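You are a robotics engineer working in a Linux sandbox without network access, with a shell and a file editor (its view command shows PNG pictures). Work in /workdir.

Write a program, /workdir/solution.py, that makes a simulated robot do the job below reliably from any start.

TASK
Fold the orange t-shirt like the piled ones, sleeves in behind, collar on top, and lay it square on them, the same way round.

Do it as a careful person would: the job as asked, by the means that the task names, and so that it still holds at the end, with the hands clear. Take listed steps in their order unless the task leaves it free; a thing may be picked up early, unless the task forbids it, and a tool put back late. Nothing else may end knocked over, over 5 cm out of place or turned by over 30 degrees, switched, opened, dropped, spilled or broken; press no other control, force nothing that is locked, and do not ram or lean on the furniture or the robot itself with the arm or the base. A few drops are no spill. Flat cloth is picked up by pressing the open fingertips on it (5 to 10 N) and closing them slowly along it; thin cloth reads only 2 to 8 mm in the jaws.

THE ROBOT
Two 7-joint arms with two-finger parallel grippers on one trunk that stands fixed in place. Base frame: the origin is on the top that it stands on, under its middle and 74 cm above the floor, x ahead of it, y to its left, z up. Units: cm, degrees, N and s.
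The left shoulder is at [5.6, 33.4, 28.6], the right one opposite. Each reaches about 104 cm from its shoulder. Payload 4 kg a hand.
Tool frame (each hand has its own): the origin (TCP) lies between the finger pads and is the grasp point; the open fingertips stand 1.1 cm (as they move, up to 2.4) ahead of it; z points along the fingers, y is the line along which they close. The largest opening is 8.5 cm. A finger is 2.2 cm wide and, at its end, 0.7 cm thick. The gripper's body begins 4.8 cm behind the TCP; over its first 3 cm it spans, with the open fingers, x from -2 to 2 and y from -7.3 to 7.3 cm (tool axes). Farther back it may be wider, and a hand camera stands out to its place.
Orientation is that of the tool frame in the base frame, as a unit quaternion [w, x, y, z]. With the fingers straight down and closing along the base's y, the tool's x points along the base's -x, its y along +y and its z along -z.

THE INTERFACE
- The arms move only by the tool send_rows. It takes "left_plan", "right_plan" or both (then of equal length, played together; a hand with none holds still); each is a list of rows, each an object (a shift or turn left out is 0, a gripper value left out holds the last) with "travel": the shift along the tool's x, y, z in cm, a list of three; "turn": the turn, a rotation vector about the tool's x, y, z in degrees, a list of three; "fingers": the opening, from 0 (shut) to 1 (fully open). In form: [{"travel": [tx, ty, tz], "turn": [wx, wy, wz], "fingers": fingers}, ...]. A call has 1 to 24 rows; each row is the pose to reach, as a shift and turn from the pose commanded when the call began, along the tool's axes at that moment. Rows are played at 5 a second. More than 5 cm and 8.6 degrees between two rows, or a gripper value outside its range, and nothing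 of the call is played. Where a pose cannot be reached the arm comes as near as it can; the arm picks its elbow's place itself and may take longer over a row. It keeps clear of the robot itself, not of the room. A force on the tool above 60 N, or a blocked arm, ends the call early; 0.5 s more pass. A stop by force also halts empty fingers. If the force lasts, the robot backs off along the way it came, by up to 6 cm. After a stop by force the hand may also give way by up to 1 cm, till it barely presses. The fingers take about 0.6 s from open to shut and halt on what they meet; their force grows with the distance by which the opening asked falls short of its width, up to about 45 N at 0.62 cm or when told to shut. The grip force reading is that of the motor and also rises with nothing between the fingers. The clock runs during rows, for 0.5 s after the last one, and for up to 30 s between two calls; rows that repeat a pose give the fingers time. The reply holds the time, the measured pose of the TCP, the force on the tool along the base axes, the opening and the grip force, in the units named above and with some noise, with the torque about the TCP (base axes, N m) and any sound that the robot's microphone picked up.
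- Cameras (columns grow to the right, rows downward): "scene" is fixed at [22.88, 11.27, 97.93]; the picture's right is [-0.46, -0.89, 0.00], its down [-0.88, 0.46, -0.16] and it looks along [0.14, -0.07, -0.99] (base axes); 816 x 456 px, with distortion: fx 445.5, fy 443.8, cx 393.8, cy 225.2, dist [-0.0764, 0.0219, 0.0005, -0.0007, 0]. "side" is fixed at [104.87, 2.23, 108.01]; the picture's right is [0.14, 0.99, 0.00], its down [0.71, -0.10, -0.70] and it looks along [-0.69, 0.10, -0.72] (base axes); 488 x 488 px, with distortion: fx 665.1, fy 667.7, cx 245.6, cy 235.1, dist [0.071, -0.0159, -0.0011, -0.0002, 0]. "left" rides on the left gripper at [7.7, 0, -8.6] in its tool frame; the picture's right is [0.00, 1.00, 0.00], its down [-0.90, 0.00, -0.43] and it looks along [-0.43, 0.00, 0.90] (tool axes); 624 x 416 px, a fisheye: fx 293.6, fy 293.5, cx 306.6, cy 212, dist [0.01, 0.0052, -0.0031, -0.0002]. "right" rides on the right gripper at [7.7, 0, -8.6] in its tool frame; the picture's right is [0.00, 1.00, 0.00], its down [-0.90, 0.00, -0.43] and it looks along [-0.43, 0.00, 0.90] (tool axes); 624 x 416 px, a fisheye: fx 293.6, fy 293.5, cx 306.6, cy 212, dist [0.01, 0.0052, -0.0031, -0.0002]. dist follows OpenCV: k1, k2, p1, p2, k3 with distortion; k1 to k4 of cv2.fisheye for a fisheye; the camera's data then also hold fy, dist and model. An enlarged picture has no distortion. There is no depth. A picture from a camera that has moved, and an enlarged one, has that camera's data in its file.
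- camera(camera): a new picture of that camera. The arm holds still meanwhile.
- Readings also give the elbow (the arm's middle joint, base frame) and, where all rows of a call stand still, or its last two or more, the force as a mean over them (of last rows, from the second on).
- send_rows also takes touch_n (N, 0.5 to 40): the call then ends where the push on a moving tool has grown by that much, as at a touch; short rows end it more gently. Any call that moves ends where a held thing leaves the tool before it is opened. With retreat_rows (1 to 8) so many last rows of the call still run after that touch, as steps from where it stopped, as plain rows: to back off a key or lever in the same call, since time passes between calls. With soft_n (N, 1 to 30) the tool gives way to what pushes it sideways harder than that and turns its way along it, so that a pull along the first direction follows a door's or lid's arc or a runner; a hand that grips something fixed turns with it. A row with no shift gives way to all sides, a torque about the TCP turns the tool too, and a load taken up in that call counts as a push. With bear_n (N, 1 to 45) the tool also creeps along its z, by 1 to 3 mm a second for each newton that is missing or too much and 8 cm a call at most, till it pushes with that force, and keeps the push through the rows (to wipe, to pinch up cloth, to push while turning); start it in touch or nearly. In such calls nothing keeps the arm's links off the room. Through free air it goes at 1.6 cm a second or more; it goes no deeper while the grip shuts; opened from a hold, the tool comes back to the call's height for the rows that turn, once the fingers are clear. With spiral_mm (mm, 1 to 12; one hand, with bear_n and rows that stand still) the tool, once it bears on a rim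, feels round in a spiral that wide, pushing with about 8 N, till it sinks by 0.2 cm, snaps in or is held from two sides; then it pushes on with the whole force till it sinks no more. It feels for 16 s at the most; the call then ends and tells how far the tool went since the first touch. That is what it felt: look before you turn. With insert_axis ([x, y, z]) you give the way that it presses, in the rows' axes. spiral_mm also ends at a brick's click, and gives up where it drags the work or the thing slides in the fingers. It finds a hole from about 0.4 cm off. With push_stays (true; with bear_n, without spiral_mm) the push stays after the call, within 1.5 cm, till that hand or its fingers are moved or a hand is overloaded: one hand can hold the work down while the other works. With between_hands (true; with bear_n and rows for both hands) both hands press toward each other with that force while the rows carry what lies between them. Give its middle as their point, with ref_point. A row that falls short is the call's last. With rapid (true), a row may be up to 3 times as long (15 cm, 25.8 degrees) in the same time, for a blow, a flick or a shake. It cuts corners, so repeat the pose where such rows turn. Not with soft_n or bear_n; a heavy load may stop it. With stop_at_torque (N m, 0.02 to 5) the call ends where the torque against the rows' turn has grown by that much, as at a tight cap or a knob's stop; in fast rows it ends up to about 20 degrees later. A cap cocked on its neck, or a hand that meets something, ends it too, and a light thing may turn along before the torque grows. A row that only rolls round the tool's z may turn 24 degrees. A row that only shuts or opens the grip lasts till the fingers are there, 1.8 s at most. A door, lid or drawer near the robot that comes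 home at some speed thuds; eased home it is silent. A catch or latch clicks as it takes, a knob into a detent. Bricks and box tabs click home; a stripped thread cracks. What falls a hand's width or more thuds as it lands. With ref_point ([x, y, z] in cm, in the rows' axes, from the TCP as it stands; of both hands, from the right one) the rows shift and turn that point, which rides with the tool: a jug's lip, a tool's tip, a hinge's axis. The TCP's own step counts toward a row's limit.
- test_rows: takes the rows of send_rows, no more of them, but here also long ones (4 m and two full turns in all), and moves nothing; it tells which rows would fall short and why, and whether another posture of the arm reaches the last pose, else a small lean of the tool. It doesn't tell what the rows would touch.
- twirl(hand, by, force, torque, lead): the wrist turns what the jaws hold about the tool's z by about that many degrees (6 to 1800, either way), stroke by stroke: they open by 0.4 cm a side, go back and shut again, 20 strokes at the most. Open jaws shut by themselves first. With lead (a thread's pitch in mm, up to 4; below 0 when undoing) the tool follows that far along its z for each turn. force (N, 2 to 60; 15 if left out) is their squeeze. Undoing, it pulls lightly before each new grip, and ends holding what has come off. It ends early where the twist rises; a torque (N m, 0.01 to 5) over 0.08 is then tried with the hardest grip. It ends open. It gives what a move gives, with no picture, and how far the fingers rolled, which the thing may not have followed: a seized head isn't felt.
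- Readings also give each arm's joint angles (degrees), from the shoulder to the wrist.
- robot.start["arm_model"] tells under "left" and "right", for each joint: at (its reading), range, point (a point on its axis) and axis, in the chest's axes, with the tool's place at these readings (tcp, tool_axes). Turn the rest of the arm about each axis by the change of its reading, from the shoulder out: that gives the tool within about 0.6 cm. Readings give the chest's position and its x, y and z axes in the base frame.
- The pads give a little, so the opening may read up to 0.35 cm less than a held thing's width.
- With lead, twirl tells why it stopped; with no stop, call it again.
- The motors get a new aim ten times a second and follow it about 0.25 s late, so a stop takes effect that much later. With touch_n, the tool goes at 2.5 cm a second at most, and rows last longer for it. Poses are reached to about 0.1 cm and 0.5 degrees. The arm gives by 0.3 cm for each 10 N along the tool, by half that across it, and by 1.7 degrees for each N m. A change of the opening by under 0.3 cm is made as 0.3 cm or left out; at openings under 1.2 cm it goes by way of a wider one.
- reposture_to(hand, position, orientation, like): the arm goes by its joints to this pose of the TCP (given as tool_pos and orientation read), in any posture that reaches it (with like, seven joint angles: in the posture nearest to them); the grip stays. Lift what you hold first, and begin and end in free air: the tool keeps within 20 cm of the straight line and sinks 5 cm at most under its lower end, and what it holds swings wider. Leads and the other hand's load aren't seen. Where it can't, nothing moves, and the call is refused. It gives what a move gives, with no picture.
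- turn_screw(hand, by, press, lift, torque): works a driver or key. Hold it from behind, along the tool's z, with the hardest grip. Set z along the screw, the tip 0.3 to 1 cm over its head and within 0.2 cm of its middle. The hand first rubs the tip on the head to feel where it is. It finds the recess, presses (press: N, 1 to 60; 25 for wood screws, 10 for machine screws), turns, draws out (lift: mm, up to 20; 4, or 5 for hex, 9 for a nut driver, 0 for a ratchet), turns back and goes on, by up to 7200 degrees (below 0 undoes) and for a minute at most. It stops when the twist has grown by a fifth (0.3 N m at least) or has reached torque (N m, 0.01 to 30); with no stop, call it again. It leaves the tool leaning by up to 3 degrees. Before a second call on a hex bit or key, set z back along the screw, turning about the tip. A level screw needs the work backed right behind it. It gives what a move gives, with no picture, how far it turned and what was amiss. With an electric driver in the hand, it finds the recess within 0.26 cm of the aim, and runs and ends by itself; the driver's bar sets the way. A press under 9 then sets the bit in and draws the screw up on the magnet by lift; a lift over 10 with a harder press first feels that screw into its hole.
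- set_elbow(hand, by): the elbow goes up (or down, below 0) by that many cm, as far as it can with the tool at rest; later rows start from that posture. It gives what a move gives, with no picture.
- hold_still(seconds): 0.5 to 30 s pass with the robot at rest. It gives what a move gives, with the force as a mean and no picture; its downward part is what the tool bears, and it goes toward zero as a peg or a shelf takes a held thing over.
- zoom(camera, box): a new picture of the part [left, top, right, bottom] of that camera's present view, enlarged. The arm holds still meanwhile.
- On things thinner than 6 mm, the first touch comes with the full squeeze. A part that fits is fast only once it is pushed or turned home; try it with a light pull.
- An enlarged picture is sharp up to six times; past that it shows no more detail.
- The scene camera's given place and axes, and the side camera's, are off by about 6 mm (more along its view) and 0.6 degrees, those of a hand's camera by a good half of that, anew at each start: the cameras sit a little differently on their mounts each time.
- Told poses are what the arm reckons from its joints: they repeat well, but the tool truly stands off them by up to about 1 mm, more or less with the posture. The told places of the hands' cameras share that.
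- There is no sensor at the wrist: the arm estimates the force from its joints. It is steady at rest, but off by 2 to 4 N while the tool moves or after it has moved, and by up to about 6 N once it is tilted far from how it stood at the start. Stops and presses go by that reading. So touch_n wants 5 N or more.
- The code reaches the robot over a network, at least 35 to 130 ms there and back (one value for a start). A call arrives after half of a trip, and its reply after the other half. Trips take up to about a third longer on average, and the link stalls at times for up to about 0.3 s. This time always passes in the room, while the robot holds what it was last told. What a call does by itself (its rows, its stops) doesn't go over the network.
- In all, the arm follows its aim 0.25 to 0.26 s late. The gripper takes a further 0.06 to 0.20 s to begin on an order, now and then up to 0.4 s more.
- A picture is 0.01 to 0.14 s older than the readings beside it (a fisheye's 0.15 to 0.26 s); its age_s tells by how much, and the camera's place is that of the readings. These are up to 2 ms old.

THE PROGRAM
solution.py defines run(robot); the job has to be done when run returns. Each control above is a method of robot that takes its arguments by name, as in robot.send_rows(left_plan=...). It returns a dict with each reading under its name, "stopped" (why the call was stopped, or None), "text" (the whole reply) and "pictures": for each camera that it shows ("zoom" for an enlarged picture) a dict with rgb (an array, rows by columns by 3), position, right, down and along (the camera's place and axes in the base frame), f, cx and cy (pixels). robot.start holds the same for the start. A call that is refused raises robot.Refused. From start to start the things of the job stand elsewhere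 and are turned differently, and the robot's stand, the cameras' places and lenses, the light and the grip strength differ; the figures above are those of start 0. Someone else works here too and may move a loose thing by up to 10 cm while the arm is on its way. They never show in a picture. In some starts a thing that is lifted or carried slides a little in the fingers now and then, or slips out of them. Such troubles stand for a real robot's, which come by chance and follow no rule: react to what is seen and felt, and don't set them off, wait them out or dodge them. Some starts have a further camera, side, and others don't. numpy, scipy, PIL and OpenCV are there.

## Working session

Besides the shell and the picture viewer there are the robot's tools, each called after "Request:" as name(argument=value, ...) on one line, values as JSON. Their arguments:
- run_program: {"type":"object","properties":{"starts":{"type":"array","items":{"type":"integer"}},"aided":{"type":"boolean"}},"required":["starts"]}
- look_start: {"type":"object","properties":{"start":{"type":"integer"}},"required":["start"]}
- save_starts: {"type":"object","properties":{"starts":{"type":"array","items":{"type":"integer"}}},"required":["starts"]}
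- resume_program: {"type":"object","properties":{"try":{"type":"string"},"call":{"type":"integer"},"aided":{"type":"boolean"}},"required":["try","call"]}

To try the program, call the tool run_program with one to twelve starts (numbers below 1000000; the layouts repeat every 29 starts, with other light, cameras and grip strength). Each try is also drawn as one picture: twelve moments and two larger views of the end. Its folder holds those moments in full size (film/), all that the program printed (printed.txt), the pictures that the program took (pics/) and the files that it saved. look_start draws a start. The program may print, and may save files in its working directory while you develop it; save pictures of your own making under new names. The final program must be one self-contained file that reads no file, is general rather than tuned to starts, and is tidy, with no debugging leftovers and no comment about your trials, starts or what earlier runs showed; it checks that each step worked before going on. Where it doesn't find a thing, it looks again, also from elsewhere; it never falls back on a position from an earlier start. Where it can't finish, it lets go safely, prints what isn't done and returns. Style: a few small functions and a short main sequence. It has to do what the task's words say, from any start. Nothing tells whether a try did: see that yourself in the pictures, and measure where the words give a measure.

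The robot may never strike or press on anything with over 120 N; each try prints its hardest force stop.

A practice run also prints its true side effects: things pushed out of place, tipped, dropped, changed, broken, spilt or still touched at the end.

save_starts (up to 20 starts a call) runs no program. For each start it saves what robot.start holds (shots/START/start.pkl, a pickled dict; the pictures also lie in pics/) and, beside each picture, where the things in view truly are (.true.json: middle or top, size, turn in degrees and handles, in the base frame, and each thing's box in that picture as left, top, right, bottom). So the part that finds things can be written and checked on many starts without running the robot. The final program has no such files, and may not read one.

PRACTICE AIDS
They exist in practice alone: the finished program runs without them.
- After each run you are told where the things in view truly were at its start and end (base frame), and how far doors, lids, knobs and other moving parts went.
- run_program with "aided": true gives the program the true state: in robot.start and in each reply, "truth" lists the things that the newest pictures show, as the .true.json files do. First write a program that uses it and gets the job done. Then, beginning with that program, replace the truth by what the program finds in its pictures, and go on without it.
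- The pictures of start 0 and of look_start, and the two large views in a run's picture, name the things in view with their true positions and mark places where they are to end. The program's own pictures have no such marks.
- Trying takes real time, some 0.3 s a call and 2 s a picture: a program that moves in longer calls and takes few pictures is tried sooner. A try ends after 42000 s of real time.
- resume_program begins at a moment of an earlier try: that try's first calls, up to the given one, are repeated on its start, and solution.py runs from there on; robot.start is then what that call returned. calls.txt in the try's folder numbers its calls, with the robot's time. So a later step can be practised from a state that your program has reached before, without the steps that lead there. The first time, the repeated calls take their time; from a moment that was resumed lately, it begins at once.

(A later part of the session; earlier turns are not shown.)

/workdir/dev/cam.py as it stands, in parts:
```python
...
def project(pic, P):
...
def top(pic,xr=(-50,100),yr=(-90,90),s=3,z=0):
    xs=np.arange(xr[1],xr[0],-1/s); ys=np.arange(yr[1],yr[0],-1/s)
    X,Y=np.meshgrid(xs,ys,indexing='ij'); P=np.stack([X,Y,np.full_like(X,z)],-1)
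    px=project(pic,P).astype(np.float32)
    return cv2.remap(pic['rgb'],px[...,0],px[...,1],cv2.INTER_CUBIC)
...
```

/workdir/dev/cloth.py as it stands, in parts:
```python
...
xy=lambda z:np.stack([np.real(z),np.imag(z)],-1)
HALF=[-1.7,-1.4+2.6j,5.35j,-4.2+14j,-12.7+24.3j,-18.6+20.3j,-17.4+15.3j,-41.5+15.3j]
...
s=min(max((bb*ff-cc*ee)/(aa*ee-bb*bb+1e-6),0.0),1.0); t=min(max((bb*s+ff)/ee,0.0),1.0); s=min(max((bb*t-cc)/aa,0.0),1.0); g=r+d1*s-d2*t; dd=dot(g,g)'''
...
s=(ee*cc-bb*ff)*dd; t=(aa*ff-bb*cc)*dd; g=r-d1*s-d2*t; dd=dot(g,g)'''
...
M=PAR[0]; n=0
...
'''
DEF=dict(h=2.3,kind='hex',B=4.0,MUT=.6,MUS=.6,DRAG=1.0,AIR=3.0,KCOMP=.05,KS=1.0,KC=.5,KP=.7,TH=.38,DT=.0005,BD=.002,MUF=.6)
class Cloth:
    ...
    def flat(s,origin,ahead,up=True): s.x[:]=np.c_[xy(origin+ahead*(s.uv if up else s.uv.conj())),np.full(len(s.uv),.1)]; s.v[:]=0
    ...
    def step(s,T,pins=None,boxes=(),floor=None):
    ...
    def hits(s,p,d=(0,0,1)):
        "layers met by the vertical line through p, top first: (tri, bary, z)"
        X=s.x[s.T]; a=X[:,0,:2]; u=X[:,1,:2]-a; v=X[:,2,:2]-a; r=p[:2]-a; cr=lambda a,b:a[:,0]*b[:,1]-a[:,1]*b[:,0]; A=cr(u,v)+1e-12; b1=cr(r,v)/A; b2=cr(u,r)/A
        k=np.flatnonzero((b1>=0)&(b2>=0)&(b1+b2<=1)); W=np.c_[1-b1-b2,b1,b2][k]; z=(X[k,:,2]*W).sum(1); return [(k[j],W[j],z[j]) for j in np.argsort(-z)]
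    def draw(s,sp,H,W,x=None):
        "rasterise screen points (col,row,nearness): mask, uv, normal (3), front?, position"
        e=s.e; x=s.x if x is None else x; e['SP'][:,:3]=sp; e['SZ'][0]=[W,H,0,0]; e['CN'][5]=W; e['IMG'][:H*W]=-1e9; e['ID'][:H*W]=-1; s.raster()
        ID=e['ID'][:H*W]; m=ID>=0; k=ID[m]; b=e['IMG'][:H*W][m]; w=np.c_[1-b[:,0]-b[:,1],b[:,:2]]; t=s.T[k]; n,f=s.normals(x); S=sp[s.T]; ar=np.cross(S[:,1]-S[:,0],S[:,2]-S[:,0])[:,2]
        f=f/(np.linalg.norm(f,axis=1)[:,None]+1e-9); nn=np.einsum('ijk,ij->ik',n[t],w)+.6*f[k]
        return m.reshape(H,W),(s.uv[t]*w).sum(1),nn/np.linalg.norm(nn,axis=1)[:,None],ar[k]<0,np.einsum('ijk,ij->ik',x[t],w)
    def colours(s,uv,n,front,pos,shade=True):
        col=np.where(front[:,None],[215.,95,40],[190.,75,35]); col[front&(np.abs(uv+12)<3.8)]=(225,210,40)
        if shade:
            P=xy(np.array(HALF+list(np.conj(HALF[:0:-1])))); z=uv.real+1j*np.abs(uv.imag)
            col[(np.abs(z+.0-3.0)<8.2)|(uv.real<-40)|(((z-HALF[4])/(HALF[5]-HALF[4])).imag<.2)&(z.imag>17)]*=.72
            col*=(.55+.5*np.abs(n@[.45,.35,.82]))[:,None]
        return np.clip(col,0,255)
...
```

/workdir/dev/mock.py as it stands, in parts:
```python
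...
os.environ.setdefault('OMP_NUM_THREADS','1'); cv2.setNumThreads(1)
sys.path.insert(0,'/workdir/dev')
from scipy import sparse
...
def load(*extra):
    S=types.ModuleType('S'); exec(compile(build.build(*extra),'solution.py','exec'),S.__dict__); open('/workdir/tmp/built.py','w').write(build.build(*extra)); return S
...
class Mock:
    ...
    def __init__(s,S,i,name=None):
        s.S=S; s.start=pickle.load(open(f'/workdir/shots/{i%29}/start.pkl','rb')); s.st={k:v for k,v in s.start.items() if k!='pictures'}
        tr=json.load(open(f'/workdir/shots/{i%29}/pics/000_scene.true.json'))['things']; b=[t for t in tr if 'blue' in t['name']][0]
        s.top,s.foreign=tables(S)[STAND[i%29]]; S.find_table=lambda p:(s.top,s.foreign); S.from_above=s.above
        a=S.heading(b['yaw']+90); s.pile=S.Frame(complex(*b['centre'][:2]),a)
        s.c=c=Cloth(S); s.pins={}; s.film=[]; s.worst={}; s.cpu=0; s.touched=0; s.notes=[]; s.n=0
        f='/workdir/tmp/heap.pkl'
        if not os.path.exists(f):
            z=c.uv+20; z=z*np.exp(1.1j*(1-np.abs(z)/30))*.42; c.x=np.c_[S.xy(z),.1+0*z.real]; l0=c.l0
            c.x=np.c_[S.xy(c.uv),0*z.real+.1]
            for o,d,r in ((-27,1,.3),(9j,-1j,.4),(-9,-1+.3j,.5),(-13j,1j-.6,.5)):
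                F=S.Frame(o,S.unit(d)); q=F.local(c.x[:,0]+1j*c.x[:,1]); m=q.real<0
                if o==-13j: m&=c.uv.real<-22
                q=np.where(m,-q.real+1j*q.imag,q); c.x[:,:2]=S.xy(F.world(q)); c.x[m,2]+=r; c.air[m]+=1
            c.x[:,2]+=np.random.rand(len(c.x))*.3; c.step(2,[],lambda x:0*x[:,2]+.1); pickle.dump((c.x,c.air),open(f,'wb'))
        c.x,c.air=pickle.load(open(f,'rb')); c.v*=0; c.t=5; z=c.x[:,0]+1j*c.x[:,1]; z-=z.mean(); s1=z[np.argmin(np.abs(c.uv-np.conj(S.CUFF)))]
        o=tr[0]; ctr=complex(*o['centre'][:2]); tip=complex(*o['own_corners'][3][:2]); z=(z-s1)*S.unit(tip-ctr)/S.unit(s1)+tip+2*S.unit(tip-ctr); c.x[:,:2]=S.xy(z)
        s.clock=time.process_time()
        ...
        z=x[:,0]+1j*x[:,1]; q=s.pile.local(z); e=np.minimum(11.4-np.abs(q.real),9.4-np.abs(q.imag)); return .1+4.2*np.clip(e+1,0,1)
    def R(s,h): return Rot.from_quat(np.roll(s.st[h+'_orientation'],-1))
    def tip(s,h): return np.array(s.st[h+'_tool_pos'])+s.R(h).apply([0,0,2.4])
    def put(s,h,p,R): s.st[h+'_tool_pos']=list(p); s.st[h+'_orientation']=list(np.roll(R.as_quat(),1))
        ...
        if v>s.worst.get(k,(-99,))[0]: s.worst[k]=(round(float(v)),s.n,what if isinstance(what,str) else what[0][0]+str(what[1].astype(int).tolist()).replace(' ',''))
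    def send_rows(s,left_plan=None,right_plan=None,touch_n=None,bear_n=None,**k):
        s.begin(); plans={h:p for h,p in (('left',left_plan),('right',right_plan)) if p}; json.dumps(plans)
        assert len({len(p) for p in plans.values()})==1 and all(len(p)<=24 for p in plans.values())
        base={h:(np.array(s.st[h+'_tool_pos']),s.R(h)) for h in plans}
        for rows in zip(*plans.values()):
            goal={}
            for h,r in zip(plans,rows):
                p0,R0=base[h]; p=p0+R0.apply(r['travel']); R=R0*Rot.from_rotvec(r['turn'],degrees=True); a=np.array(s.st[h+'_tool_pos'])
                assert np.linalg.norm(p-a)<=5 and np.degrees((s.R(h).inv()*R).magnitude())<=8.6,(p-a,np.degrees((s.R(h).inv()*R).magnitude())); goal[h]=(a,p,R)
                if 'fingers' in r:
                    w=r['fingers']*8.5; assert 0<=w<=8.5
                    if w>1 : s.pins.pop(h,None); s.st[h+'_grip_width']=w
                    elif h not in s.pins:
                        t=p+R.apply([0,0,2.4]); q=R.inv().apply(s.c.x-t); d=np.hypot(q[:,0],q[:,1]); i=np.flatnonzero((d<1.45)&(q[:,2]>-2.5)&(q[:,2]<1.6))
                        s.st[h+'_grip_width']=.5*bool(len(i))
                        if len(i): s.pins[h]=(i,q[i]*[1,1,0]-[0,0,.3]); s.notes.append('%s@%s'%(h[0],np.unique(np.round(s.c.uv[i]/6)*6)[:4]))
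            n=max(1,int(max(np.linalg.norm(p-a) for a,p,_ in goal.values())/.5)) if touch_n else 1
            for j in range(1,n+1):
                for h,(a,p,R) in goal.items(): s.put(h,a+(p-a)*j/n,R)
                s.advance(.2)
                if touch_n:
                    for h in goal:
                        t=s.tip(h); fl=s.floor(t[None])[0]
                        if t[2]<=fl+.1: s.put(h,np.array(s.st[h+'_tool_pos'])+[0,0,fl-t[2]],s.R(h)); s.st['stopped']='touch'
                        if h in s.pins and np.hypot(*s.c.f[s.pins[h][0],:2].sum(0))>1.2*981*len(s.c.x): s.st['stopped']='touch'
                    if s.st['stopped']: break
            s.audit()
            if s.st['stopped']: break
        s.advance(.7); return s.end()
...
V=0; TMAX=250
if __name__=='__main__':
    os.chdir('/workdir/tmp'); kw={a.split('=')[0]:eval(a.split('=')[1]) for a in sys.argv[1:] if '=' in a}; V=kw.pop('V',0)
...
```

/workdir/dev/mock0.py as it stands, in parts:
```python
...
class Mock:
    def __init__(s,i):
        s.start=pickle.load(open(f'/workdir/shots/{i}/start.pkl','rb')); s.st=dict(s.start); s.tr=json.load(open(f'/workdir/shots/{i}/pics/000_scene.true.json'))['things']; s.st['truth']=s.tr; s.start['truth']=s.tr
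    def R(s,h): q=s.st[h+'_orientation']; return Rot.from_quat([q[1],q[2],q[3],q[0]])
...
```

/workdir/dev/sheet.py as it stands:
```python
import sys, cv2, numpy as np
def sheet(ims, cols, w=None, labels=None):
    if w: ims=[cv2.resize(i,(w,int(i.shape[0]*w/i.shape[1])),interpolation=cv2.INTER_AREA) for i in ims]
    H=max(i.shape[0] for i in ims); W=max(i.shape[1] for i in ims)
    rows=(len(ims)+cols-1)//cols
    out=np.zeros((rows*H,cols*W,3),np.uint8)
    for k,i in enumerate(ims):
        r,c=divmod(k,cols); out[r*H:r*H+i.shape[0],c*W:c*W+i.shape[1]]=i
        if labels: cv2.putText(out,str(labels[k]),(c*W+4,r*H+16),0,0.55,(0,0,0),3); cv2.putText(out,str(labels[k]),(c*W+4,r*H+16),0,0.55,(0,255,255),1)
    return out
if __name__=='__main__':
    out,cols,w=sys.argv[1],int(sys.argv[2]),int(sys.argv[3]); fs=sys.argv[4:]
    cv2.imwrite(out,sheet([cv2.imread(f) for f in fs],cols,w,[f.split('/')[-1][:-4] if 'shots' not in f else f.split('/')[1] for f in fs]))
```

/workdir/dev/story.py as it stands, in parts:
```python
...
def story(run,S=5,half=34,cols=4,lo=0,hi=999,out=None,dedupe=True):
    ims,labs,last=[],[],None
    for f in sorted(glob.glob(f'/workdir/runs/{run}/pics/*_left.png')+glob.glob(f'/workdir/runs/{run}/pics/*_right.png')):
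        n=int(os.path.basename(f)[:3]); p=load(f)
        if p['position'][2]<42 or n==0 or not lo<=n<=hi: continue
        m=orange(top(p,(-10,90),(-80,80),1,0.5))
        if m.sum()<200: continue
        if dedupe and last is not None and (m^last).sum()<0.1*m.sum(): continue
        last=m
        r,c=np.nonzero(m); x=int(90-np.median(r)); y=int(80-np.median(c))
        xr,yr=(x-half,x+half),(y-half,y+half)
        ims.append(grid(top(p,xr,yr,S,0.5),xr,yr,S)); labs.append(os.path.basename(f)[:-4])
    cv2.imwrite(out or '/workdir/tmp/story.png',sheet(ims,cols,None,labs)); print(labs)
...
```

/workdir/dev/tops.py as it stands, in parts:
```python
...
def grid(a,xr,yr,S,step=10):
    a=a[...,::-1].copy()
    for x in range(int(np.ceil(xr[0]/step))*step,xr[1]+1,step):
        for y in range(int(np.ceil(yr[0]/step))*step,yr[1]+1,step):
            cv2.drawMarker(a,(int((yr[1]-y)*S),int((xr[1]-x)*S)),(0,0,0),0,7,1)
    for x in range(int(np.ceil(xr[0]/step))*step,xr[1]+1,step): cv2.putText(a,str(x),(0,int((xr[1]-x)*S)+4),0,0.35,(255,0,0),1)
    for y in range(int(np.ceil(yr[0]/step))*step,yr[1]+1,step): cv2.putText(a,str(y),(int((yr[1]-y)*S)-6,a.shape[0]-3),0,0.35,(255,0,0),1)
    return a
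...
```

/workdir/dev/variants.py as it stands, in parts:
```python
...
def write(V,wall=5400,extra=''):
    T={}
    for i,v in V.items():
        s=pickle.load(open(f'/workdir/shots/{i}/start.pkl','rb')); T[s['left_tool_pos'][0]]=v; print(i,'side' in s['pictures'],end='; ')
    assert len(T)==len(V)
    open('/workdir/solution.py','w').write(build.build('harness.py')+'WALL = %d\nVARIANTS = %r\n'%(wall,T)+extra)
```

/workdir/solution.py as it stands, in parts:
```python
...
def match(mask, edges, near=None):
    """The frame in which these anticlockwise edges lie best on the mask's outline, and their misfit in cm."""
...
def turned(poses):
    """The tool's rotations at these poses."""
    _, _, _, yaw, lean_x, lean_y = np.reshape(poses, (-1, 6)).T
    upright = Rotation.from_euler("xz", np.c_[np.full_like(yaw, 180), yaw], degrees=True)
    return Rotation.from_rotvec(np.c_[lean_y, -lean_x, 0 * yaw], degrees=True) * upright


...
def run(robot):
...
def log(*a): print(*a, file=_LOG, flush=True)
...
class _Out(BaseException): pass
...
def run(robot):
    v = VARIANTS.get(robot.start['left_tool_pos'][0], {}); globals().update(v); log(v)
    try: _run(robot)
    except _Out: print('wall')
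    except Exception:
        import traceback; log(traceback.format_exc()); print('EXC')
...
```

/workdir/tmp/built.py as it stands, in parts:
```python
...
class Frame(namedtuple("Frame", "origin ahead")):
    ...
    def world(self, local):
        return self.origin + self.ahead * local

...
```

View /workdir/tmp/a.png

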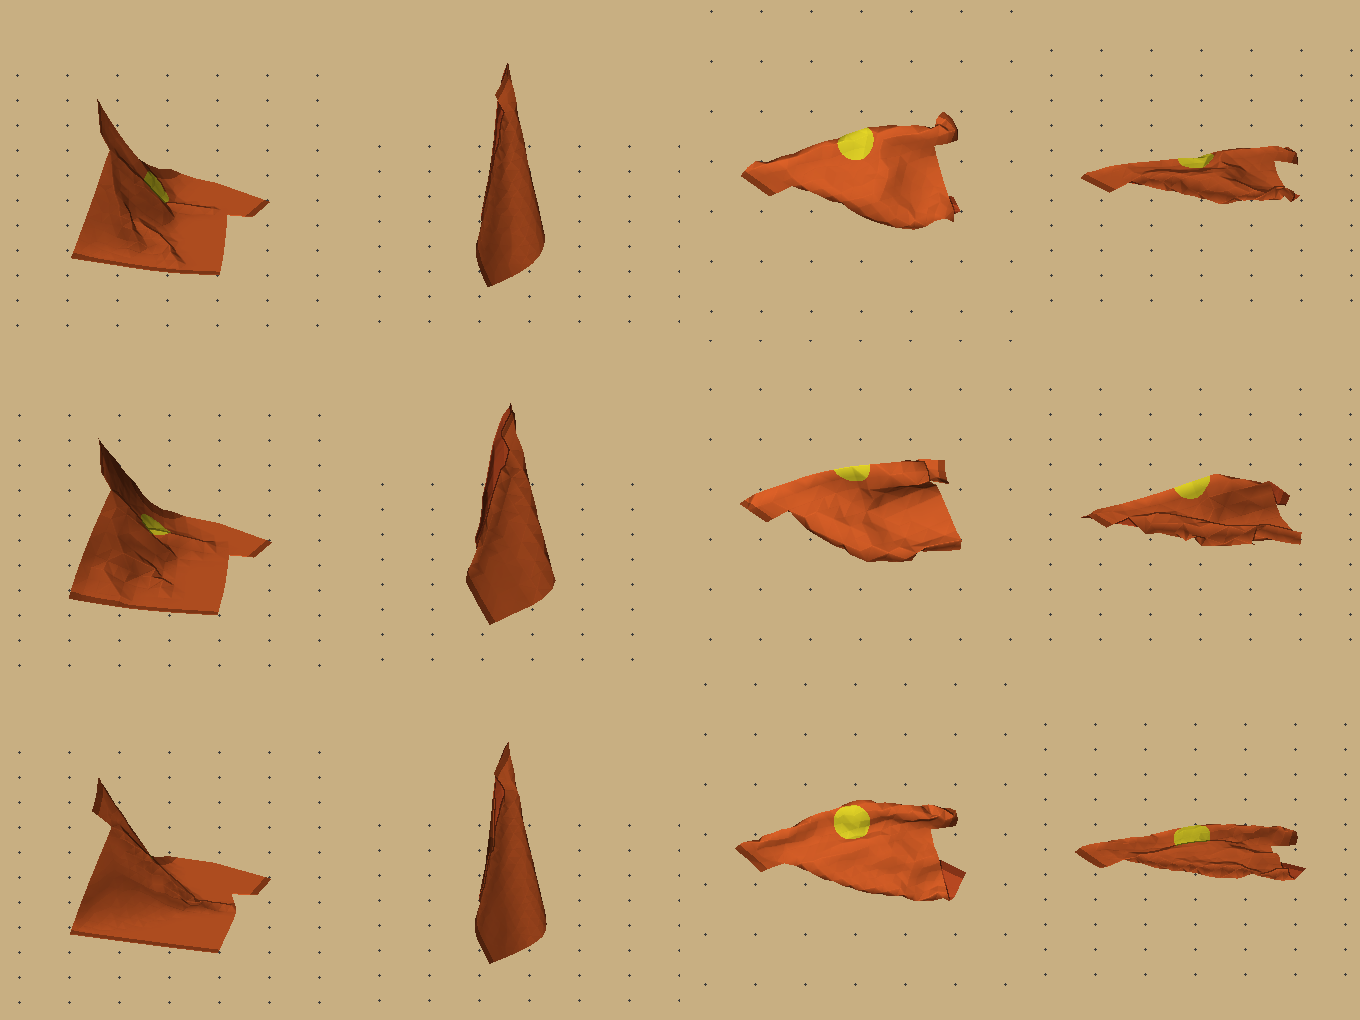

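```bash
cd /workdir && mv dev/mock.py dev/mock1.py && cat > dev/world.py <<'E'
"""Cloth + two kinematic hands."""
import numpy as np,cv2
from scipy.spatial.transform import Rotation as Rot
from cloth import Cloth,xy,HALF
HANDS=('left','right'); DT=.0125
class Hand:
    def __init__(s,p,R,w=8.5): s.set(p,R); s.w=s.wg=w; s.pins=None; s.grab=None; s.layers=0
    def set(s,p,R): s.goal=np.c_[R.as_matrix(),p]; s.mid=s.goal.copy(); s.M=s.goal.copy()
    @property
    def tip(s): return s.M[:,3]+2.4*s.M[:,2]
class World:
    def __init__(s,layers='top',seed=0,**k):
        s.c=Cloth(**k); s.h={h:Hand(np.array([30,y,45.]),Rot.from_euler('x',180,degrees=True)) for h,y in zip(HANDS,(40,-40))}; s.pile=None; s.top=None; s.layers=layers; s.still=0; s.t=0; s.active=0; s.tension={}; s.wall=None; s.rng=np.random.default_rng(seed)
        s.posts=[(np.array([x,y,10.]),np.eye(3),np.array([0,0,10.]),np.zeros(3),r,.4,True) for x,y,r in ((6,33,4.7),(6,-33,4.7),(0,0,4.5))]; s.onpile=0
    def ground(s,p):
        z=complex(*p[:2])
        if s.pile is not None:
            q=(z-s.pile[0])/s.pile[1]
            if abs(q.real)<11.4 and abs(q.imag)<9.4: return 4.2
        return 0.
    def floor(s,x):
        if s.top is None: return .1
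        d=s.top(x[:,0]+1j*x[:,1]); return .1-np.where(d<0,-d*np.minimum(-d*3,8),0)
    def catch(s,H):
        c=s.c; M=H.M; tip=H.tip; G=[]; n=0; ys=np.linspace(-H.w/2-.25,H.w/2+.25,11)
        for a in (-.8,.8):
            cols=[[q for q in c.hits(tip+a*M[:,0]+y*M[:,1]) if q[2]>tip[2]-1.3 and q[2]<tip[2]+4] for y in ys]; runs=[]
            for j,col in enumerate(cols):
                for rank,(k,w,z) in enumerate(col):
                    uv=(c.uv[c.T[k]]*w).sum(); r=[r for r in runs if r[-1][0]==j-1 and abs(r[-1][3]-uv)<1.5*(ys[1]-ys[0])+.15]
                    r[0].append((j,k,w,uv,rank)) if r else runs.append([(j,k,w,uv,rank)])
            runs=[r for r in runs if (r[-1][0]-r[0][0])*(ys[1]-ys[0])>.7]; bare=not cols[0] or not cols[-1]
            if s.layers=='top' and not bare: runs=[r for r in runs if np.mean([q[4]==0 for q in r])>.4]
            n=max(n,len(runs))
            for r in runs:
                L=ys[r[-1][0]]-ys[r[0][0]]; lift=np.mean([q[4] for q in r])
                for q,y,up in ((r[0],-.25,0),(r[len(r)//2],0,max(L/2-.3-.35*lift,.2)),(r[-1],.25,0)):
                    p=(c.x[c.T[q[1]]]*q[2][:,None]).sum(0); G.append((c.T[q[1]],q[2],(p-tip)@M[:,:3],[a,y,-up],q[3]))
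        H.layers=n
        if G: H.grab=[np.array(a) for a in zip(*G)]+[H.w]
    def target(s,H):
        i,w,a,b,uv,w0=H.grab; f=np.clip(1-(H.w-.4)/(w0-.4),0,1); q=a+(b-a)*[f,f,np.sqrt(1-(1-f)**2)]; return H.tip+q@H.M[:,:3].T
    def fingers(s,H): return [H.M[:,3]+H.M[:,2]*(2.4-1.3*(H.w/8.5)**2-2.45)+H.M[:,1]*sg*(max(H.w,.6)/2+.35) for sg in (-1,1)]
    def tick(s):
        c=s.c; pins=[]; boxes=list(s.posts); busy=False
        if s.pile is not None: o,a=s.pile; boxes.append((np.r_[xy(o),1.6],np.array([[a.real,a.imag,0],[-a.imag,a.real,0],[0,0,1]]),np.array([10.5,8.5,1.7]),np.zeros(3),1.,c.p['MUS'],False))
        if s.wall: boxes.append((np.array([s.wall+2,0,30.]),np.eye(3),np.array([0,90,40.]),np.zeros(3),2.,.4,True))
        for h,H in s.h.items():
            if H.grab and H.wg>H.w+.2: H.grab=None
            if H.wg<H.w-.05 and not H.grab and H.w>.9 and H.tip[2]<s.ground(H.tip)+5 and getattr(H,'pressed',False): s.catch(H); H.pressed=False
            a=H.grab and s.target(H); fa=s.fingers(H)
            k=1-np.exp(-DT/.07); H.mid+=k*(H.goal-H.mid); H.M+=k*(H.mid-H.M); H.w+=np.clip(H.wg-H.w,-DT*(5 if H.grab else 14),DT*14)
            if H.grab: pins.append((H.grab[0],H.grab[1],a,s.target(H))); busy=True
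            else:
                for p,q in zip(fa,s.fingers(H)):
                    boxes.append((p,H.M[:,:3].T,np.array([.7,0,2.05]),q-p,.45,c.p['MUF'],False))
                busy|=H.tip[2]<c.x[:,2].max()+.3 and np.abs(c.x[:,:2]-H.tip[:2]).max(1).min()<5 and (np.abs(H.goal-H.M).max()>.02 or H.w!=H.wg)
        s.still=0 if busy or np.abs(c.v).max()>2.5 else s.still+DT; s.t+=DT
        if s.still<.4:
            s.active+=DT; c.step(DT,[np.concatenate(a) for a in zip(*pins)] if pins else None,boxes,s.floor); n=0
            for h,H in s.h.items():
                if H.grab: m=len(H.grab[0]); s.tension[h]=np.hypot(*c.e['PF'][n:n+m,:2].sum(0))*c.m.mean()/c.m.sum()/DT/c.p['DT']/981; n+=m
        else: c.v[:]=0
    def wait(s,T):
        for _ in range(round(T/DT)): s.tick()
    def rest_z(s,H):
        "height of the shut tip when the fingers touch"
        z=[]
        for sg in (-1,1):
            p=H.tip+sg*H.M[:,1]*(H.w/2+.35); g=s.ground(p); n=len([q for q in s.c.hits(p) if q[2]>g-.5]); z.append(g+.05+(n>0)*.15+.36*max(n-1,0))
        return max(z)+1.1*abs(H.M[2,0])-1.3*(H.w/8.5)**2
    def play(s,rows,touch=False,tail=.6):
        "rows: [{hand:(p,R,w or None)}]; tell if stopped"
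        for row in rows:
            A={h:s.h[h].goal.copy() for h in row}; B={h:np.c_[R.as_matrix(),p] for h,(p,R,w) in row.items()}
            T=max(.2,max(np.linalg.norm(A[h][:,3]-B[h][:,3]) for h in row)/2.5*touch); n=round(T/DT)
            for h,(p,R,w) in row.items():
                if w is not None: s.h[h].wg=w
            for k in range(1,n+1):
                for h in row: s.h[h].goal=A[h]+(B[h]-A[h])*k/n
                s.tick()
                if touch:
                    stop=False
                    for h in row:
                        H=s.h[h]
                        if H.grab: stop|=s.tension[h]>TAUT
                        elif k%4==0 or k==n:
                            z=s.rest_z(H); t=H.goal[2,3]+2.4*H.goal[2,2]
                            if t<z: H.goal[2,3]+=z-t; stop=H.pressed=True
                    if stop: s.wait(tail); return True
        s.wait(tail); return False
    def extras(s):
        ex=[]
        if s.pile is not None: ex.append((np.c_[xy(s.pile[0]+s.pile[1]*np.array([-11.4-9.4j,-11.4+9.4j,9.5+9.4j,11.4+5.3j,9.7+2j,9.7-2j,11.4-5.3j,9.5-9.4j])),np.full(8,4.2)],(50,100,170)))
        for H in s.h.values():
            for p in s.fingers(H): ex.append((np.array([p+2.4*H.M[:,2],p-2.4*H.M[:,2]]),(0,0,0)))
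        return ex
    def picture(s,**k): return s.c.picture(extra=s.extras(),**k)
    def at(s,z): k,w=s.c.locate(z); return (s.c.x[s.c.T[k]]*w[:,None]).sum(0)
TAUT=5.
def locate(c,z):
    U=c.uv[c.T]; cr=lambda a,b:(a.conj()*b).imag; A=cr(U[:,1]-U[:,0],U[:,2]-U[:,0]); b1=cr(z-U[:,0],U[:,2]-U[:,0])/A; b2=cr(U[:,1]-U[:,0],z-U[:,0])/A; W=np.c_[1-b1-b2,b1,b2]; k=W.min(1).argmax(); return k,W[k]
Cloth.locate=locate
E
cat > dev/rows.py <<'E'
"""Recover the rows of a real try by running its own solution.py against its log and pictures."""
import sys,re,glob,os,types,pickle,numpy as np; sys.path.insert(0,'/workdir/dev')
import cam
from scipy.spatial.transform import Rotation as Rot
def recover(run):
    d=f'/workdir/runs/{run}'; f=f'/workdir/tmp/rows_{run}.pkl'
    if os.path.exists(f): return pickle.load(open(f,'rb'))
    os.chdir('/workdir/tmp'); S=types.ModuleType('S'); exec(open(d+'/solution.py').read(),S.__dict__); S.log=lambda *a:0; S.WALL=1e9
    L=[l for l in open(d+'/log.txt') if re.match(r'\d+ t',l)]; pics=[p for p in sorted(glob.glob(d+'/pics/*.png')) if '/000_' not in p]; out=[]
    class R:
        start=cam.start(int(run.split('start')[1])); st={k:v for k,v in start.items() if k!='pictures'}
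        def next(s):
            if len(out)>=len(L): raise S._Out()
            l=L[len(out)]; e=dict(n=len(out)+1,t=float(l.split()[1][1:]),what=l.split()[3],line=l); out.append(e); return l,e
        def camera(s,camera):
            l,e=s.next(); e['pic']=p=pics.pop(0); assert camera in p,(camera,p); m=re.search(r'own (\S+) neck (\S+) open (\S+) top (\S+)',l)
            if m: e['truth']=np.array(eval(m[1])+[eval(m[2])]); e['top']=float(m[4])
            return dict(pictures={camera:cam.load(p)},stopped=None,text='')
        def send_rows(s,touch_n=None,**k):
            l,e=s.next(); e['touch']=touch_n; e['rows']=[{} for _ in k.get('left_plan') or k.get('right_plan') or []]; e['end']={}; e['w']={}
            for h in S.HANDS:
                p0,R0=np.array(s.st[h+'_tool_pos']),Rot.from_quat(np.roll(s.st[h+'_orientation'],-1))
                for row,r in zip(e['rows'],k.get(h+'_plan') or []): row[h]=(p0+R0.apply(r['travel']),R0*Rot.from_rotvec(r['turn'],degrees=True),r['fingers']*8.5 if 'fingers' in r else None)
                m=re.search(r'\| %s (\S+) F\S+ w(\S+)'%h[0],l)
                if m:
                    P=np.array(eval(m[1]),float); Rr=S.turned(P)[0]; p=P[:3]-Rr.apply([0,0,2.4]); s.st[h+'_tool_pos']=list(p); s.st[h+'_orientation']=list(np.roll(Rr.as_quat(),1)); s.st[h+'_grip_width']=e['w'][h]=float(m[2]); e['end'][h]=(p,Rr)
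                    if e['rows'] and not touch_n and np.linalg.norm(e['rows'][-1][h][0]-p)>1: print(run,'off at',e['n'],e['what'],np.linalg.norm(e['rows'][-1][h][0]-p).round(1))
            s.st['stopped']='x' if '!! stopped' in l else None
            return dict(s.st,text='')
        def reposture_to(s,**k): return s.send_rows()
    S.run(R()); print(run,len(out),len(L)); pickle.dump(out,open(f,'wb')); return out
if __name__=='__main__':
    for r in sys.argv[1:]: recover(r)
E
OMP_NUM_THREADS=1 python3 dev/rows.py 013_start{12,20,5} 2>&1 | tail -20 & OMP_NUM_THREADS=1 python3 dev/rows.py 013_start{9,10,24} 2>&1 | tail -20; wait
grep -E 'TRUTH|match n11' runs/013_start5/log.txt | tail -12 | cut -c1-200; grep -E 'TRUTH|match n11' runs/013_start10/log.txt | sed -n '/^9[0-9] /,+1p' | cut -c1-200
```

```text
013_start9 off at 96 lay_flat/spread/carry 27.4
a hand was held up
013_start9 off at 97 put_down/glide 9.8
013_start9 off at 97 put_down/glide 13.3
013_start9 off at 98 put_down/let_go/glide 9.7
013_start9 off at 98 put_down/let_go/glide 7.5
013_start9 off at 110 lay_flat/spread/carry 45.2
013_start9 off at 110 lay_flat/spread/carry 24.5
a hand was held up
013_start9 off at 111 put_down/glide 10.3
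013_start9 off at 111 put_down/glide 13.9
013_start9 off at 112 put_down/let_go/glide 9.5
013_start9 off at 112 put_down/let_go/glide 10.6
wall
013_start9 112 112
wall
013_start10 120 120
the shirt is not in the fingers
wall
013_start24 114 114
013_start12 off at 17 lay_flat/draw_out/carry 3.7
a hand was held up
013_start12 off at 18 put_down/glide 5.0
013_start12 off at 19 put_down/let_go/glide 7.5
wall
013_start12 130 130
wall
013_start20 124 124
wall
013_start5 116 116
91 t202.0 w4031 spread/pinch/check_unmoved right TRUTH own [[21,17.7,1.3],[47.6,16.7,1],[52.4,-13.5,0],[14.4,-13.4,0.1]] neck [30.8,-24.6,0.2] open 0.87 top 3.0
97 t218.5 w4449 lay_flat/spread scene TRUTH own [[0.1,-13.6,1.4],[7.3,14,3.1],[11.2,14.8,31.1],[4,-20.5,28.8]] neck [10.1,-5.6,34.7] open 0.18 top 39.3
98 t218.5 w4454 lay_flat/spread side TRUTH own [[-0.5,-13.2,1.5],[7.8,14.1,3.1],[10.9,14.5,31],[4.2,-20.4,28.8]] neck [10.4,-5.7,34.9] open 0.18 top 39.3
100 t222.5 w4556 lay_flat/spread scene TRUTH own [[6.5,-16.7,1.2],[18.2,11.1,1.4],[47.2,4.5,0.1],[32.5,-31.5,0.1]] neck [48.8,-19.8,0.3] open 0.85 top 3.0
101 t222.5 w4561 lay_flat/spread side TRUTH own [[6.5,-16.7,1.2],[18.2,11,1.4],[47.2,4.5,0.1],[32.5,-31.5,0.1]] neck [48.8,-19.8,0.3] open 0.85 top 3.0
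104 t229.6 w4623 lay_flat/look_for_shirt/look_at right TRUTH own [[6.8,-17.1,1.3],[18.3,10.9,1.4],[47.4,4.5,0.2],[32.8,-31.7,0.1]] neck [49.9,-20.5,0.2] open 0.88 top 2.7
   match n11 0.60 at (50.3,-19.7) -25 area 1305
106 t231.9 w4633 fold_side/look_for_shirt/look_at right TRUTH own [[6.8,-17.1,1.3],[18.3,10.9,1.4],[47.4,4.5,0.2],[32.8,-31.7,0.1]] neck [49.9,-20.5,0.2] open 0.88 top 2.7
108 t236.0 w4647 fold_over/pinch/check_unmoved left TRUTH own [[6.8,-17.1,1.3],[18.3,10.9,1.4],[47.4,4.5,0.2],[32.8,-31.7,0.1]] neck [49.9,-20.5,0.2] open 0.88 top 2.7
109 t236.0 w4649 fold_over/pinch/check_unmoved right TRUTH own [[6.8,-17.1,1.3],[18.3,10.9,1.4],[47.4,4.5,0.2],[32.8,-31.7,0.1]] neck [49.9,-20.5,0.2] open 0.88 top 2.7
115 t250.0 w4940 fold_side/fold_over scene TRUTH own [[6.8,-17.1,1.3],[15.8,3.5,2.5],[39.1,-14.3,1.2],[32.8,-31.7,0.1]] neck [50,-20.5,0.2] open 0.74 top 3.5
116 t250.0 w4943 fold_side/fold_over side TRUTH own [[6.8,-17.1,1.3],[15.7,3.5,2.5],[39.1,-14.2,1.2],[32.8,-31.7,0.1]] neck [50,-20.5,0.2] open 0.74 top 3.5
92 t202.5 w3779 lay_flat/look_for_shirt/look_at left TRUTH own [[35,34.4,0.2],[13.1,15.4,0.4],[27.5,-9.9,0.2],[58.6,13.6,1.7]] neck [49.6,0.4,0.2] open 0.78 top 3.1
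   match n11 1.24 at (48.3,-6.0) -51 area 1152
94 t207.0 w3795 spread/pinch/check_unmoved left TRUTH own [[35,34.4,0.2],[13.1,15.4,0.4],[27.5,-9.9,0.2],[58.6,13.6,1.7]] neck [49.6,0.4,0.2] open 0.78 top 3.1
95 t207.0 w3797 spread/pinch/check_unmoved right TRUTH own [[35,34.4,0.2],[13.1,15.4,0.4],[27.5,-9.9,0.2],[58.6,13.6,1.7]] neck [49.6,0.4,0.2] open 0.78 top 3.1
```

```bash
cd /workdir && cat > dev/replay.py <<'E'
import sys; sys.path.insert(0,'/workdir/dev')
from world import *; import cam,json; from rows import recover; from sheet import sheet; from tops import grid
KEY=np.array([HALF[7],np.conj(HALF[7]),np.conj(HALF[4]),HALF[4],-1.7])
def replay(run,n0,n1,mode='flat',draw=True,hang=False,**k):
    L=recover(run); W=World(**k); c=W.c; i=int(run.split('start')[1])
    b=[t for t in json.load(open(f'/workdir/shots/{i}/pics/000_scene.true.json'))['things'] if 'blue' in t['name']][0]; W.pile=(complex(*b['centre'][:2]),np.exp(1j*np.radians(b['yaw']+90)))
    for e in L[:n0]:
        for h,(p,R) in e.get('end',{}).items(): W.h[h].set(p,R); W.h[h].w=W.h[h].wg=e['w'][h]
    T=L[n0-1]['truth']; z=T[:,0]+1j*T[:,1]; a=z[4]-(z[0]+z[1])/2; a/=abs(a); up=((z[0]-z[1])/a).imag>0; c.flat(z[4]+1.7*a,a,up)
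    ims=[]; errs=[]; last=None
    for e in L[n0-1:n1]:
        if 'rows' in e and e['rows']:
            W.play(e['rows'],bool(e['touch']),.7)
            if 'press' in e['what'] and not e['touch']:
                pass
        elif 'truth' in e and ('look_at' in e['what'] or hang and 'side' in e['pic']) and (last is None or np.abs(e['truth']-last).max()>1.5):
            last=e['truth']; mine=np.array([W.at(q) for q in KEY]); errs.append(np.linalg.norm(mine-last,axis=1))
            if draw:
                p=cam.load(e['pic'])
                if 'side' in e['pic']:
                    real=p['rgb'][...,::-1].copy(); px=cam.project(p,c.x); d=(c.x-p['position'])@np.array(p['along']); m,*A=c.draw(np.c_[px,-d],488,488); me=(real*.6).astype(np.uint8); me[m]=c.colours(*A)[:,::-1]
                    u,v=np.clip(px.mean(0).astype(int),150,338); ims.append([cv2.resize(q[v-150:v+150,u-150:u+150],(256,256)) for q in (real,me)])
                else:
                    x,y=last[:,:2].mean(0).round().astype(int); ims.append([grid(cam.top(p,(x-32,x+32),(y-32,y+32),4,.5),(x-32,x+32),(y-32,y+32),4),W.picture(centre=complex(x,y),S=4,half=32)])
    return ims,errs
CASES=[('013_start20',56,124),('013_start10',92,108),('013_start5',88,116)]
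if __name__=='__main__':
    for r,a,b in CASES: print([(e['n'],e['what'].split('/')[-2][:6]) for e in recover(r) if 'look_at' in e['what'] and 'pic' in e])
E
OMP_NUM_THREADS=1 python3 dev/replay.py
```

```text
[(6, 'look_f'), (8, 'look_f'), (23, 'look_f'), (40, 'look_f'), (56, 'look_f'), (72, 'look_f'), (74, 'look_f'), (87, 'look_f'), (100, 'look_f'), (113, 'look_f')]
[(6, 'look_f'), (8, 'look_f'), (23, 'look_f'), (40, 'look_f'), (42, 'look_f'), (44, 'look_f'), (59, 'look_f'), (76, 'look_f'), (92, 'look_f'), (108, 'look_f')]
[(6, 'look_f'), (8, 'look_f'), (22, 'look_f'), (39, 'look_f'), (54, 'look_f'), (71, 'look_f'), (88, 'look_f'), (104, 'look_f'), (106, 'look_f')]
```

```bash
cd /workdir && cat > tmp/c2.py <<'E'
import sys,time; sys.path.insert(0,'/workdir/dev')
from replay import *
V=[dict(h=2.3,B=2),dict(h=2.3,B=6),dict(h=2.55,kind='grid',B=3)]
rows=[[] for _ in range(len(V)+1)]
for j,k in enumerate(V):
    t=time.time(); E=[]
    for r,a,b in CASES:
        ims,errs=replay(r,a,b,**k); E+=errs[1:]
        for real,me in ims[1:]:
            rows[j+1].append(me)
            if j==0: rows[0].append(real)
    print(k,round(time.time()-t),np.mean(E).round(2),[e.round().astype(int).tolist() for e in E])
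cv2.imwrite('/workdir/tmp/a.png',sheet(sum(rows,[]),len(rows[0])))
E
OMP_NUM_THREADS=1 python3 tmp/c2.py
```

```text
{'h': 2.3, 'B': 2} 20 4.5 [[2, 2, 5, 2, 6], [2, 13, 5, 2, 1], [2, 10, 7, 2, 2], [2, 12, 5, 6, 1], [6, 2, 4, 7, 3], [5, 4, 6, 6, 7]]
{'h': 2.3, 'B': 6} 25 14.91 [[2, 2, 4, 2, 2], [2, 11, 2, 2, 1], [6, 23, 17, 14, 9], [64, 66, 54, 45, 61], [5, 3, 4, 14, 3], [6, 5, 5, 8, 6]]
{'h': 2.55, 'kind': 'grid', 'B': 3} 12 15.33 [[5, 4, 18, 12, 6], [5, 11, 1, 12, 5], [6, 13, 4, 12, 5], [6, 13, 4, 17, 5], [36, 48, 73, 49, 70], [4, 4, 5, 3, 4]]
```

View /workdir/tmp/a.png

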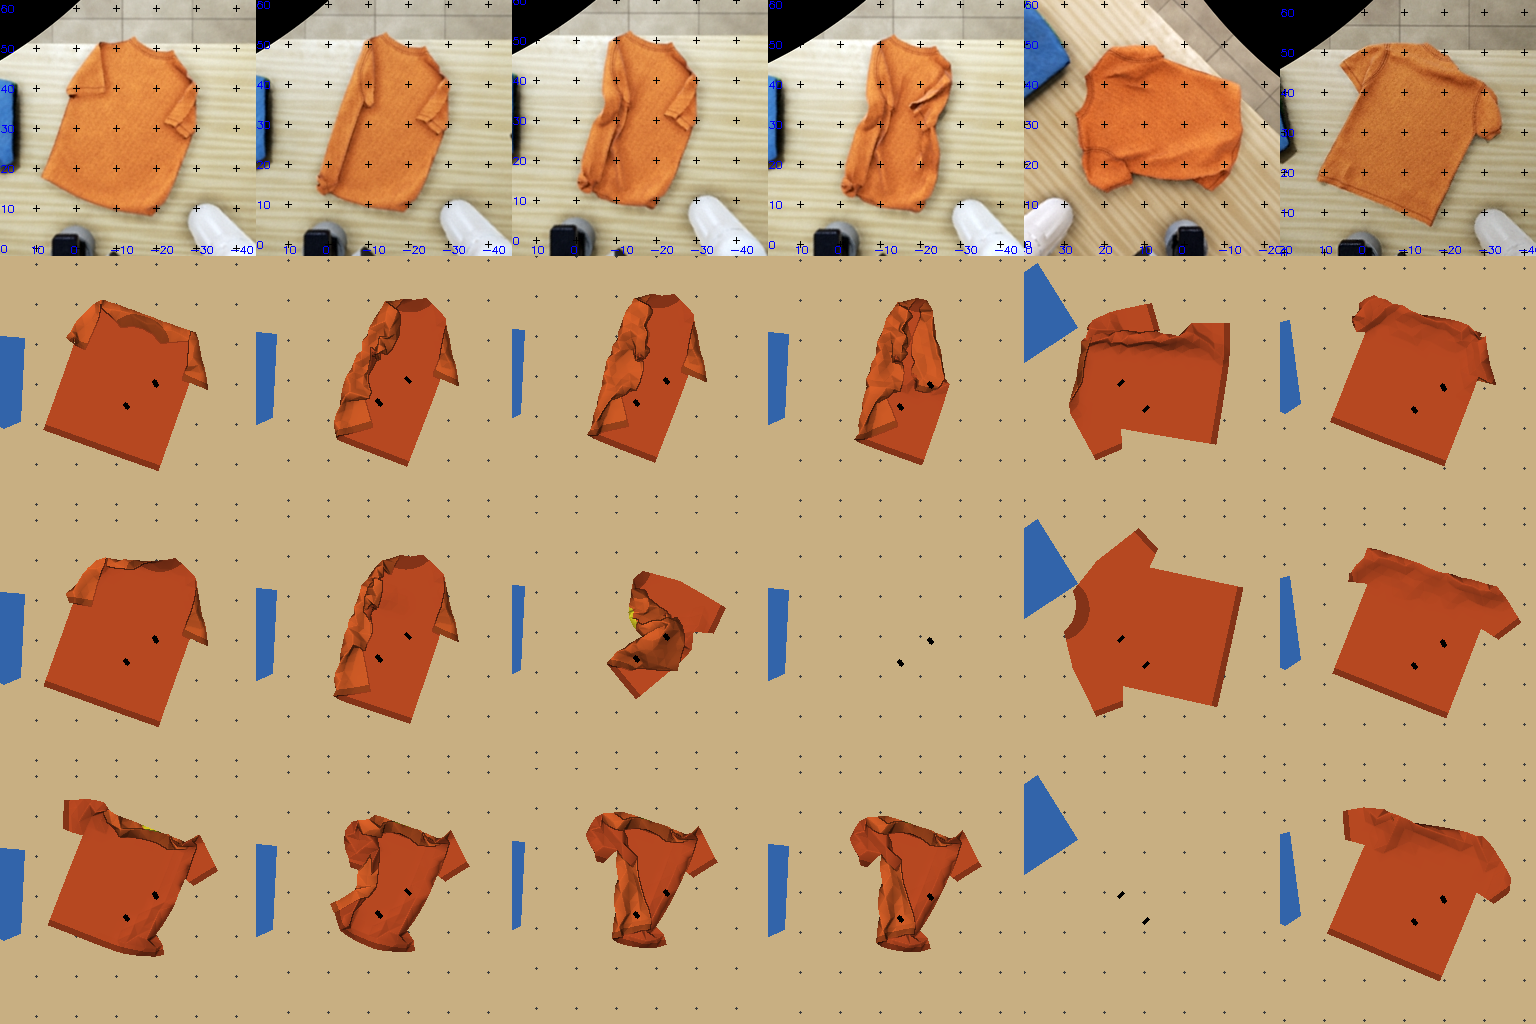

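```bash
cd /workdir && python3 - <<'E'
import re
s=open('dev/world.py').read()
s=s.replace("""                for p,q in zip(fa,s.fingers(H)):
                    boxes.append""","""                for p,q in zip(fa,s.fingers(H)):
                    if q[2]-p[2]<.04 or H.tip[2]<s.ground(H.tip)+2.5: boxes.append""")
open('dev/world.py','w').write(s)
s=open('dev/cloth.py').read()
s=s.replace("KCOMP=.05","KCOMP=.01").replace("B=4.0","B=12.0")
open('dev/cloth.py','w').write(s)
E
cat > tmp/c3.py <<'E'
import sys,time; sys.path.insert(0,'/workdir/dev')
from replay import *
for r in (9,20,12,10,5): print(r,[(e['n'],e['top']) for e in recover('013_start%d'%r) if 'look_at' in e['what'] and 'top' in e])
for k in (dict(B=6),dict(B=12),dict(B=24),dict(B=12,h=1.9),dict(B=24,h=1.9),dict(B=12,h=2.55,kind='grid'),dict(B=24,h=2.55,kind='grid')):
    c=Cloth(**k); out=[]
    for d in (1,np.exp(.6j)):
        q=(c.uv+27)/d; s=-q.real; r=1.5; a=np.clip(s/r,0,np.pi); c.x[:]=np.c_[np.where(s<0,-s,-r*np.sin(a)+np.maximum(s-np.pi*r,0)),q.imag,.1+r*(1-np.cos(a))]; c.v[:]=0
        for n in range(300): c.step(.01)
        out.append(c.x[:,2].max().round(2))
    print(k,out)
E
OMP_NUM_THREADS=1 python3 tmp/c3.py; grep -h -E 'spread side' runs/013_start{20,10,5}/log.txt | cut -c1-170
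```

```text
9 [(6, 7.3), (8, 7.3), (23, 4.6), (40, 4.5), (52, 9.2), (54, 9.2), (56, 9.2), (71, 4.4), (88, 5.3), (100, 5.2), (102, 5.2)]
20 [(6, 7.3), (8, 7.3), (23, 4.1), (40, 3.7), (56, 4.3), (72, 3.5), (74, 3.5), (87, 3.5), (100, 3.9), (113, 3.9)]
12 [(6, 7.3), (8, 7.3), (21, 4.1), (23, 4.1), (37, 4.7), (54, 3.7), (70, 3.1), (72, 3.1), (85, 3.6), (87, 3.6), (100, 4.8), (102, 4.8), (115, 4.9), (117, 4.9)]
10 [(6, 7.3), (8, 7.3), (23, 4.5), (40, 5.6), (42, 5.6), (44, 5.6), (59, 4.5), (76, 4.4), (92, 3.1), (108, 2.7)]
5 [(6, 7.3), (8, 7.3), (22, 4.3), (39, 3.1), (54, 3.8), (71, 2.0), (88, 3.0), (104, 2.7), (106, 2.7)]
{'B': 6} [np.float64(1.36), np.float64(2.8)]
{'B': 12} [np.float64(1.31), np.float64(2.91)]
{'B': 24} [np.float64(1.13), np.float64(3.1)]
{'B': 12, 'h': 1.9} [np.float64(1.67), np.float64(2.47)]
{'B': 24, 'h': 1.9} [np.float64(0.69), np.float64(3.48)]
{'B': 12, 'h': 2.55, 'kind': 'grid'} [np.float64(2.21), np.float64(3.18)]
{'B': 24, 'h': 2.55, 'kind': 'grid'} [np.float64(2.24), np.float64(3.46)]
50 t114.0 w2390 lay_flat/spread side TRUTH own [[9.9,8.4,40.4],[36.7,17.3,42.6],[40.2,15.3,6.8],[6.2,5.7,7.3]] neck [25.8,8.9,0.4] open 0.17 top 42.6
53 t119.5 w2536 lay_flat/spread side TRUTH own [[24.1,-32,0.7],[51.4,-23,2.5],[44.6,9.5,0.8],[11.1,-6.2,0.1]] neck [26.1,10.3,0.2] open 0.89 top 4.3
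66 t150.0 w3126 lay_flat/spread side TRUTH own [[7.9,-19.9,0.6],[17.3,7.7,0.6],[7.3,5.6,28.5],[-0.6,-13.3,26.8]] neck [3.9,-2.9,36.5] open 0.17 top 39.4
69 t154.4 w3289 lay_flat/spread side TRUTH own [[10.2,-20.3,0.2],[19.2,6.7,0.1],[39.4,-7.3,1.2],[31.3,-24.7,1.9]] neck [43,-17,2.2] open 0.75 top 4.5
86 t192.2 w3611 lay_flat/spread side TRUTH own [[24.2,41.2,6.8],[8.3,17.8,0.2],[5.8,14.2,26.9],[27.1,40.3,37.7]] neck [18.1,27,37.8] open 0.15 top 39.6
89 t196.0 w3701 lay_flat/spread side TRUTH own [[35,34.4,0.2],[13.1,15.4,0.4],[27.5,-9.9,0.2],[58.1,13.9,2.2]] neck [48.6,1.3,1.5] open 0.75 top 3.2
102 t224.2 w4250 lay_flat/spread side TRUTH own [[37.7,-12.4,0.2],[12.7,-14.2,4.4],[12.5,-15.5,35.8],[42.1,-12.3,20.7]] neck [36.3,-18.8,36.8] open 0.15 top 39.4
105 t228.1 w4356 lay_flat/spread side TRUTH own [[38.7,-10.9,0.2],[14.4,-6.4,0.2],[14,20.9,0.1],[43,11,0.1]] neck [36.2,21.7,1.9] open 0.75 top 4.9
82 t182.9 w3800 lay_flat/spread side TRUTH own [[31.3,22.7,4.3],[45.5,21.2,2.2],[44.6,22.6,27.7],[12.4,17.3,30.3]] neck [31,16.8,38.9] open 0.15 top 39.9
85 t187.9 w3957 lay_flat/spread side TRUTH own [[21,17.8,1.3],[47.6,16.7,1],[52.2,-13,0.7],[14.4,-13.3,0.1]] neck [31.1,-23.1,1.7] open 0.84 top 3.0
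98 t218.5 w4454 lay_flat/spread side TRUTH own [[-0.5,-13.2,1.5],[7.8,14.1,3.1],[10.9,14.5,31],[4.2,-20.4,28.8]] neck [10.4,-5.7,34.9] open 0.18 top 39.3
101 t222.5 w4561 lay_flat/spread side TRUTH own [[6.5,-16.7,1.2],[18.2,11,1.4],[47.2,4.5,0.1],[32.5,-31.5,0.1]] neck [48.8,-19.8,0.3] open 0.85 top 3.0
```

```bash
cd /workdir && cat > tmp/c2.py <<'E'
import sys,time; sys.path.insert(0,'/workdir/dev')
from replay import *
from multiprocessing import Pool
V=eval(sys.argv[1])
CASES=[('013_start20',56,87),('013_start10',92,108),('013_start5',88,116)]
def f(k):
    t=time.time(); E=[]; I=[]
    for r,a,b in CASES:
        ims,errs=replay(r,a,b,hang=True,**k); E+=errs[1:]; I+=[ims[j] for j in {20:(1,3,4),10:(1,3),5:(1,2)}[int(r[9:])] if j<len(ims)]
    print(k,round(time.time()-t),np.minimum(E,8).mean().round(2),' '.join(''.join(str(min(int(x),9)) for x in e) for e in E)); return I
R=Pool(2).map(f,V); cv2.imwrite('/workdir/tmp/a.png',sheet([a for a,b in R[0]]+[b for I in R for a,b in I],len(R[0]),220))
E
OMP_NUM_THREADS=1 python3 tmp/c2.py "[dict(B=6),dict(B=12),dict(B=24),dict(B=12,h=1.9)]"
```

```text
{'B': 12} 13 3.9 53530 11491 11191 13191 32491 52490 41493 44841 33564 23066
{'B': 24} 12 4.33 53870 21991 21991 13791 22391 52490 52392 44881 33363 22265
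{'B': 6} 13 4.29 53601 21932 21936 13735 32590 52390 52392 44862 33835 23927
{'B': 12, 'h': 1.9} 21 4.19 43530 21991 21991 21690 22591 53490 53491 44842 23455 22156
```

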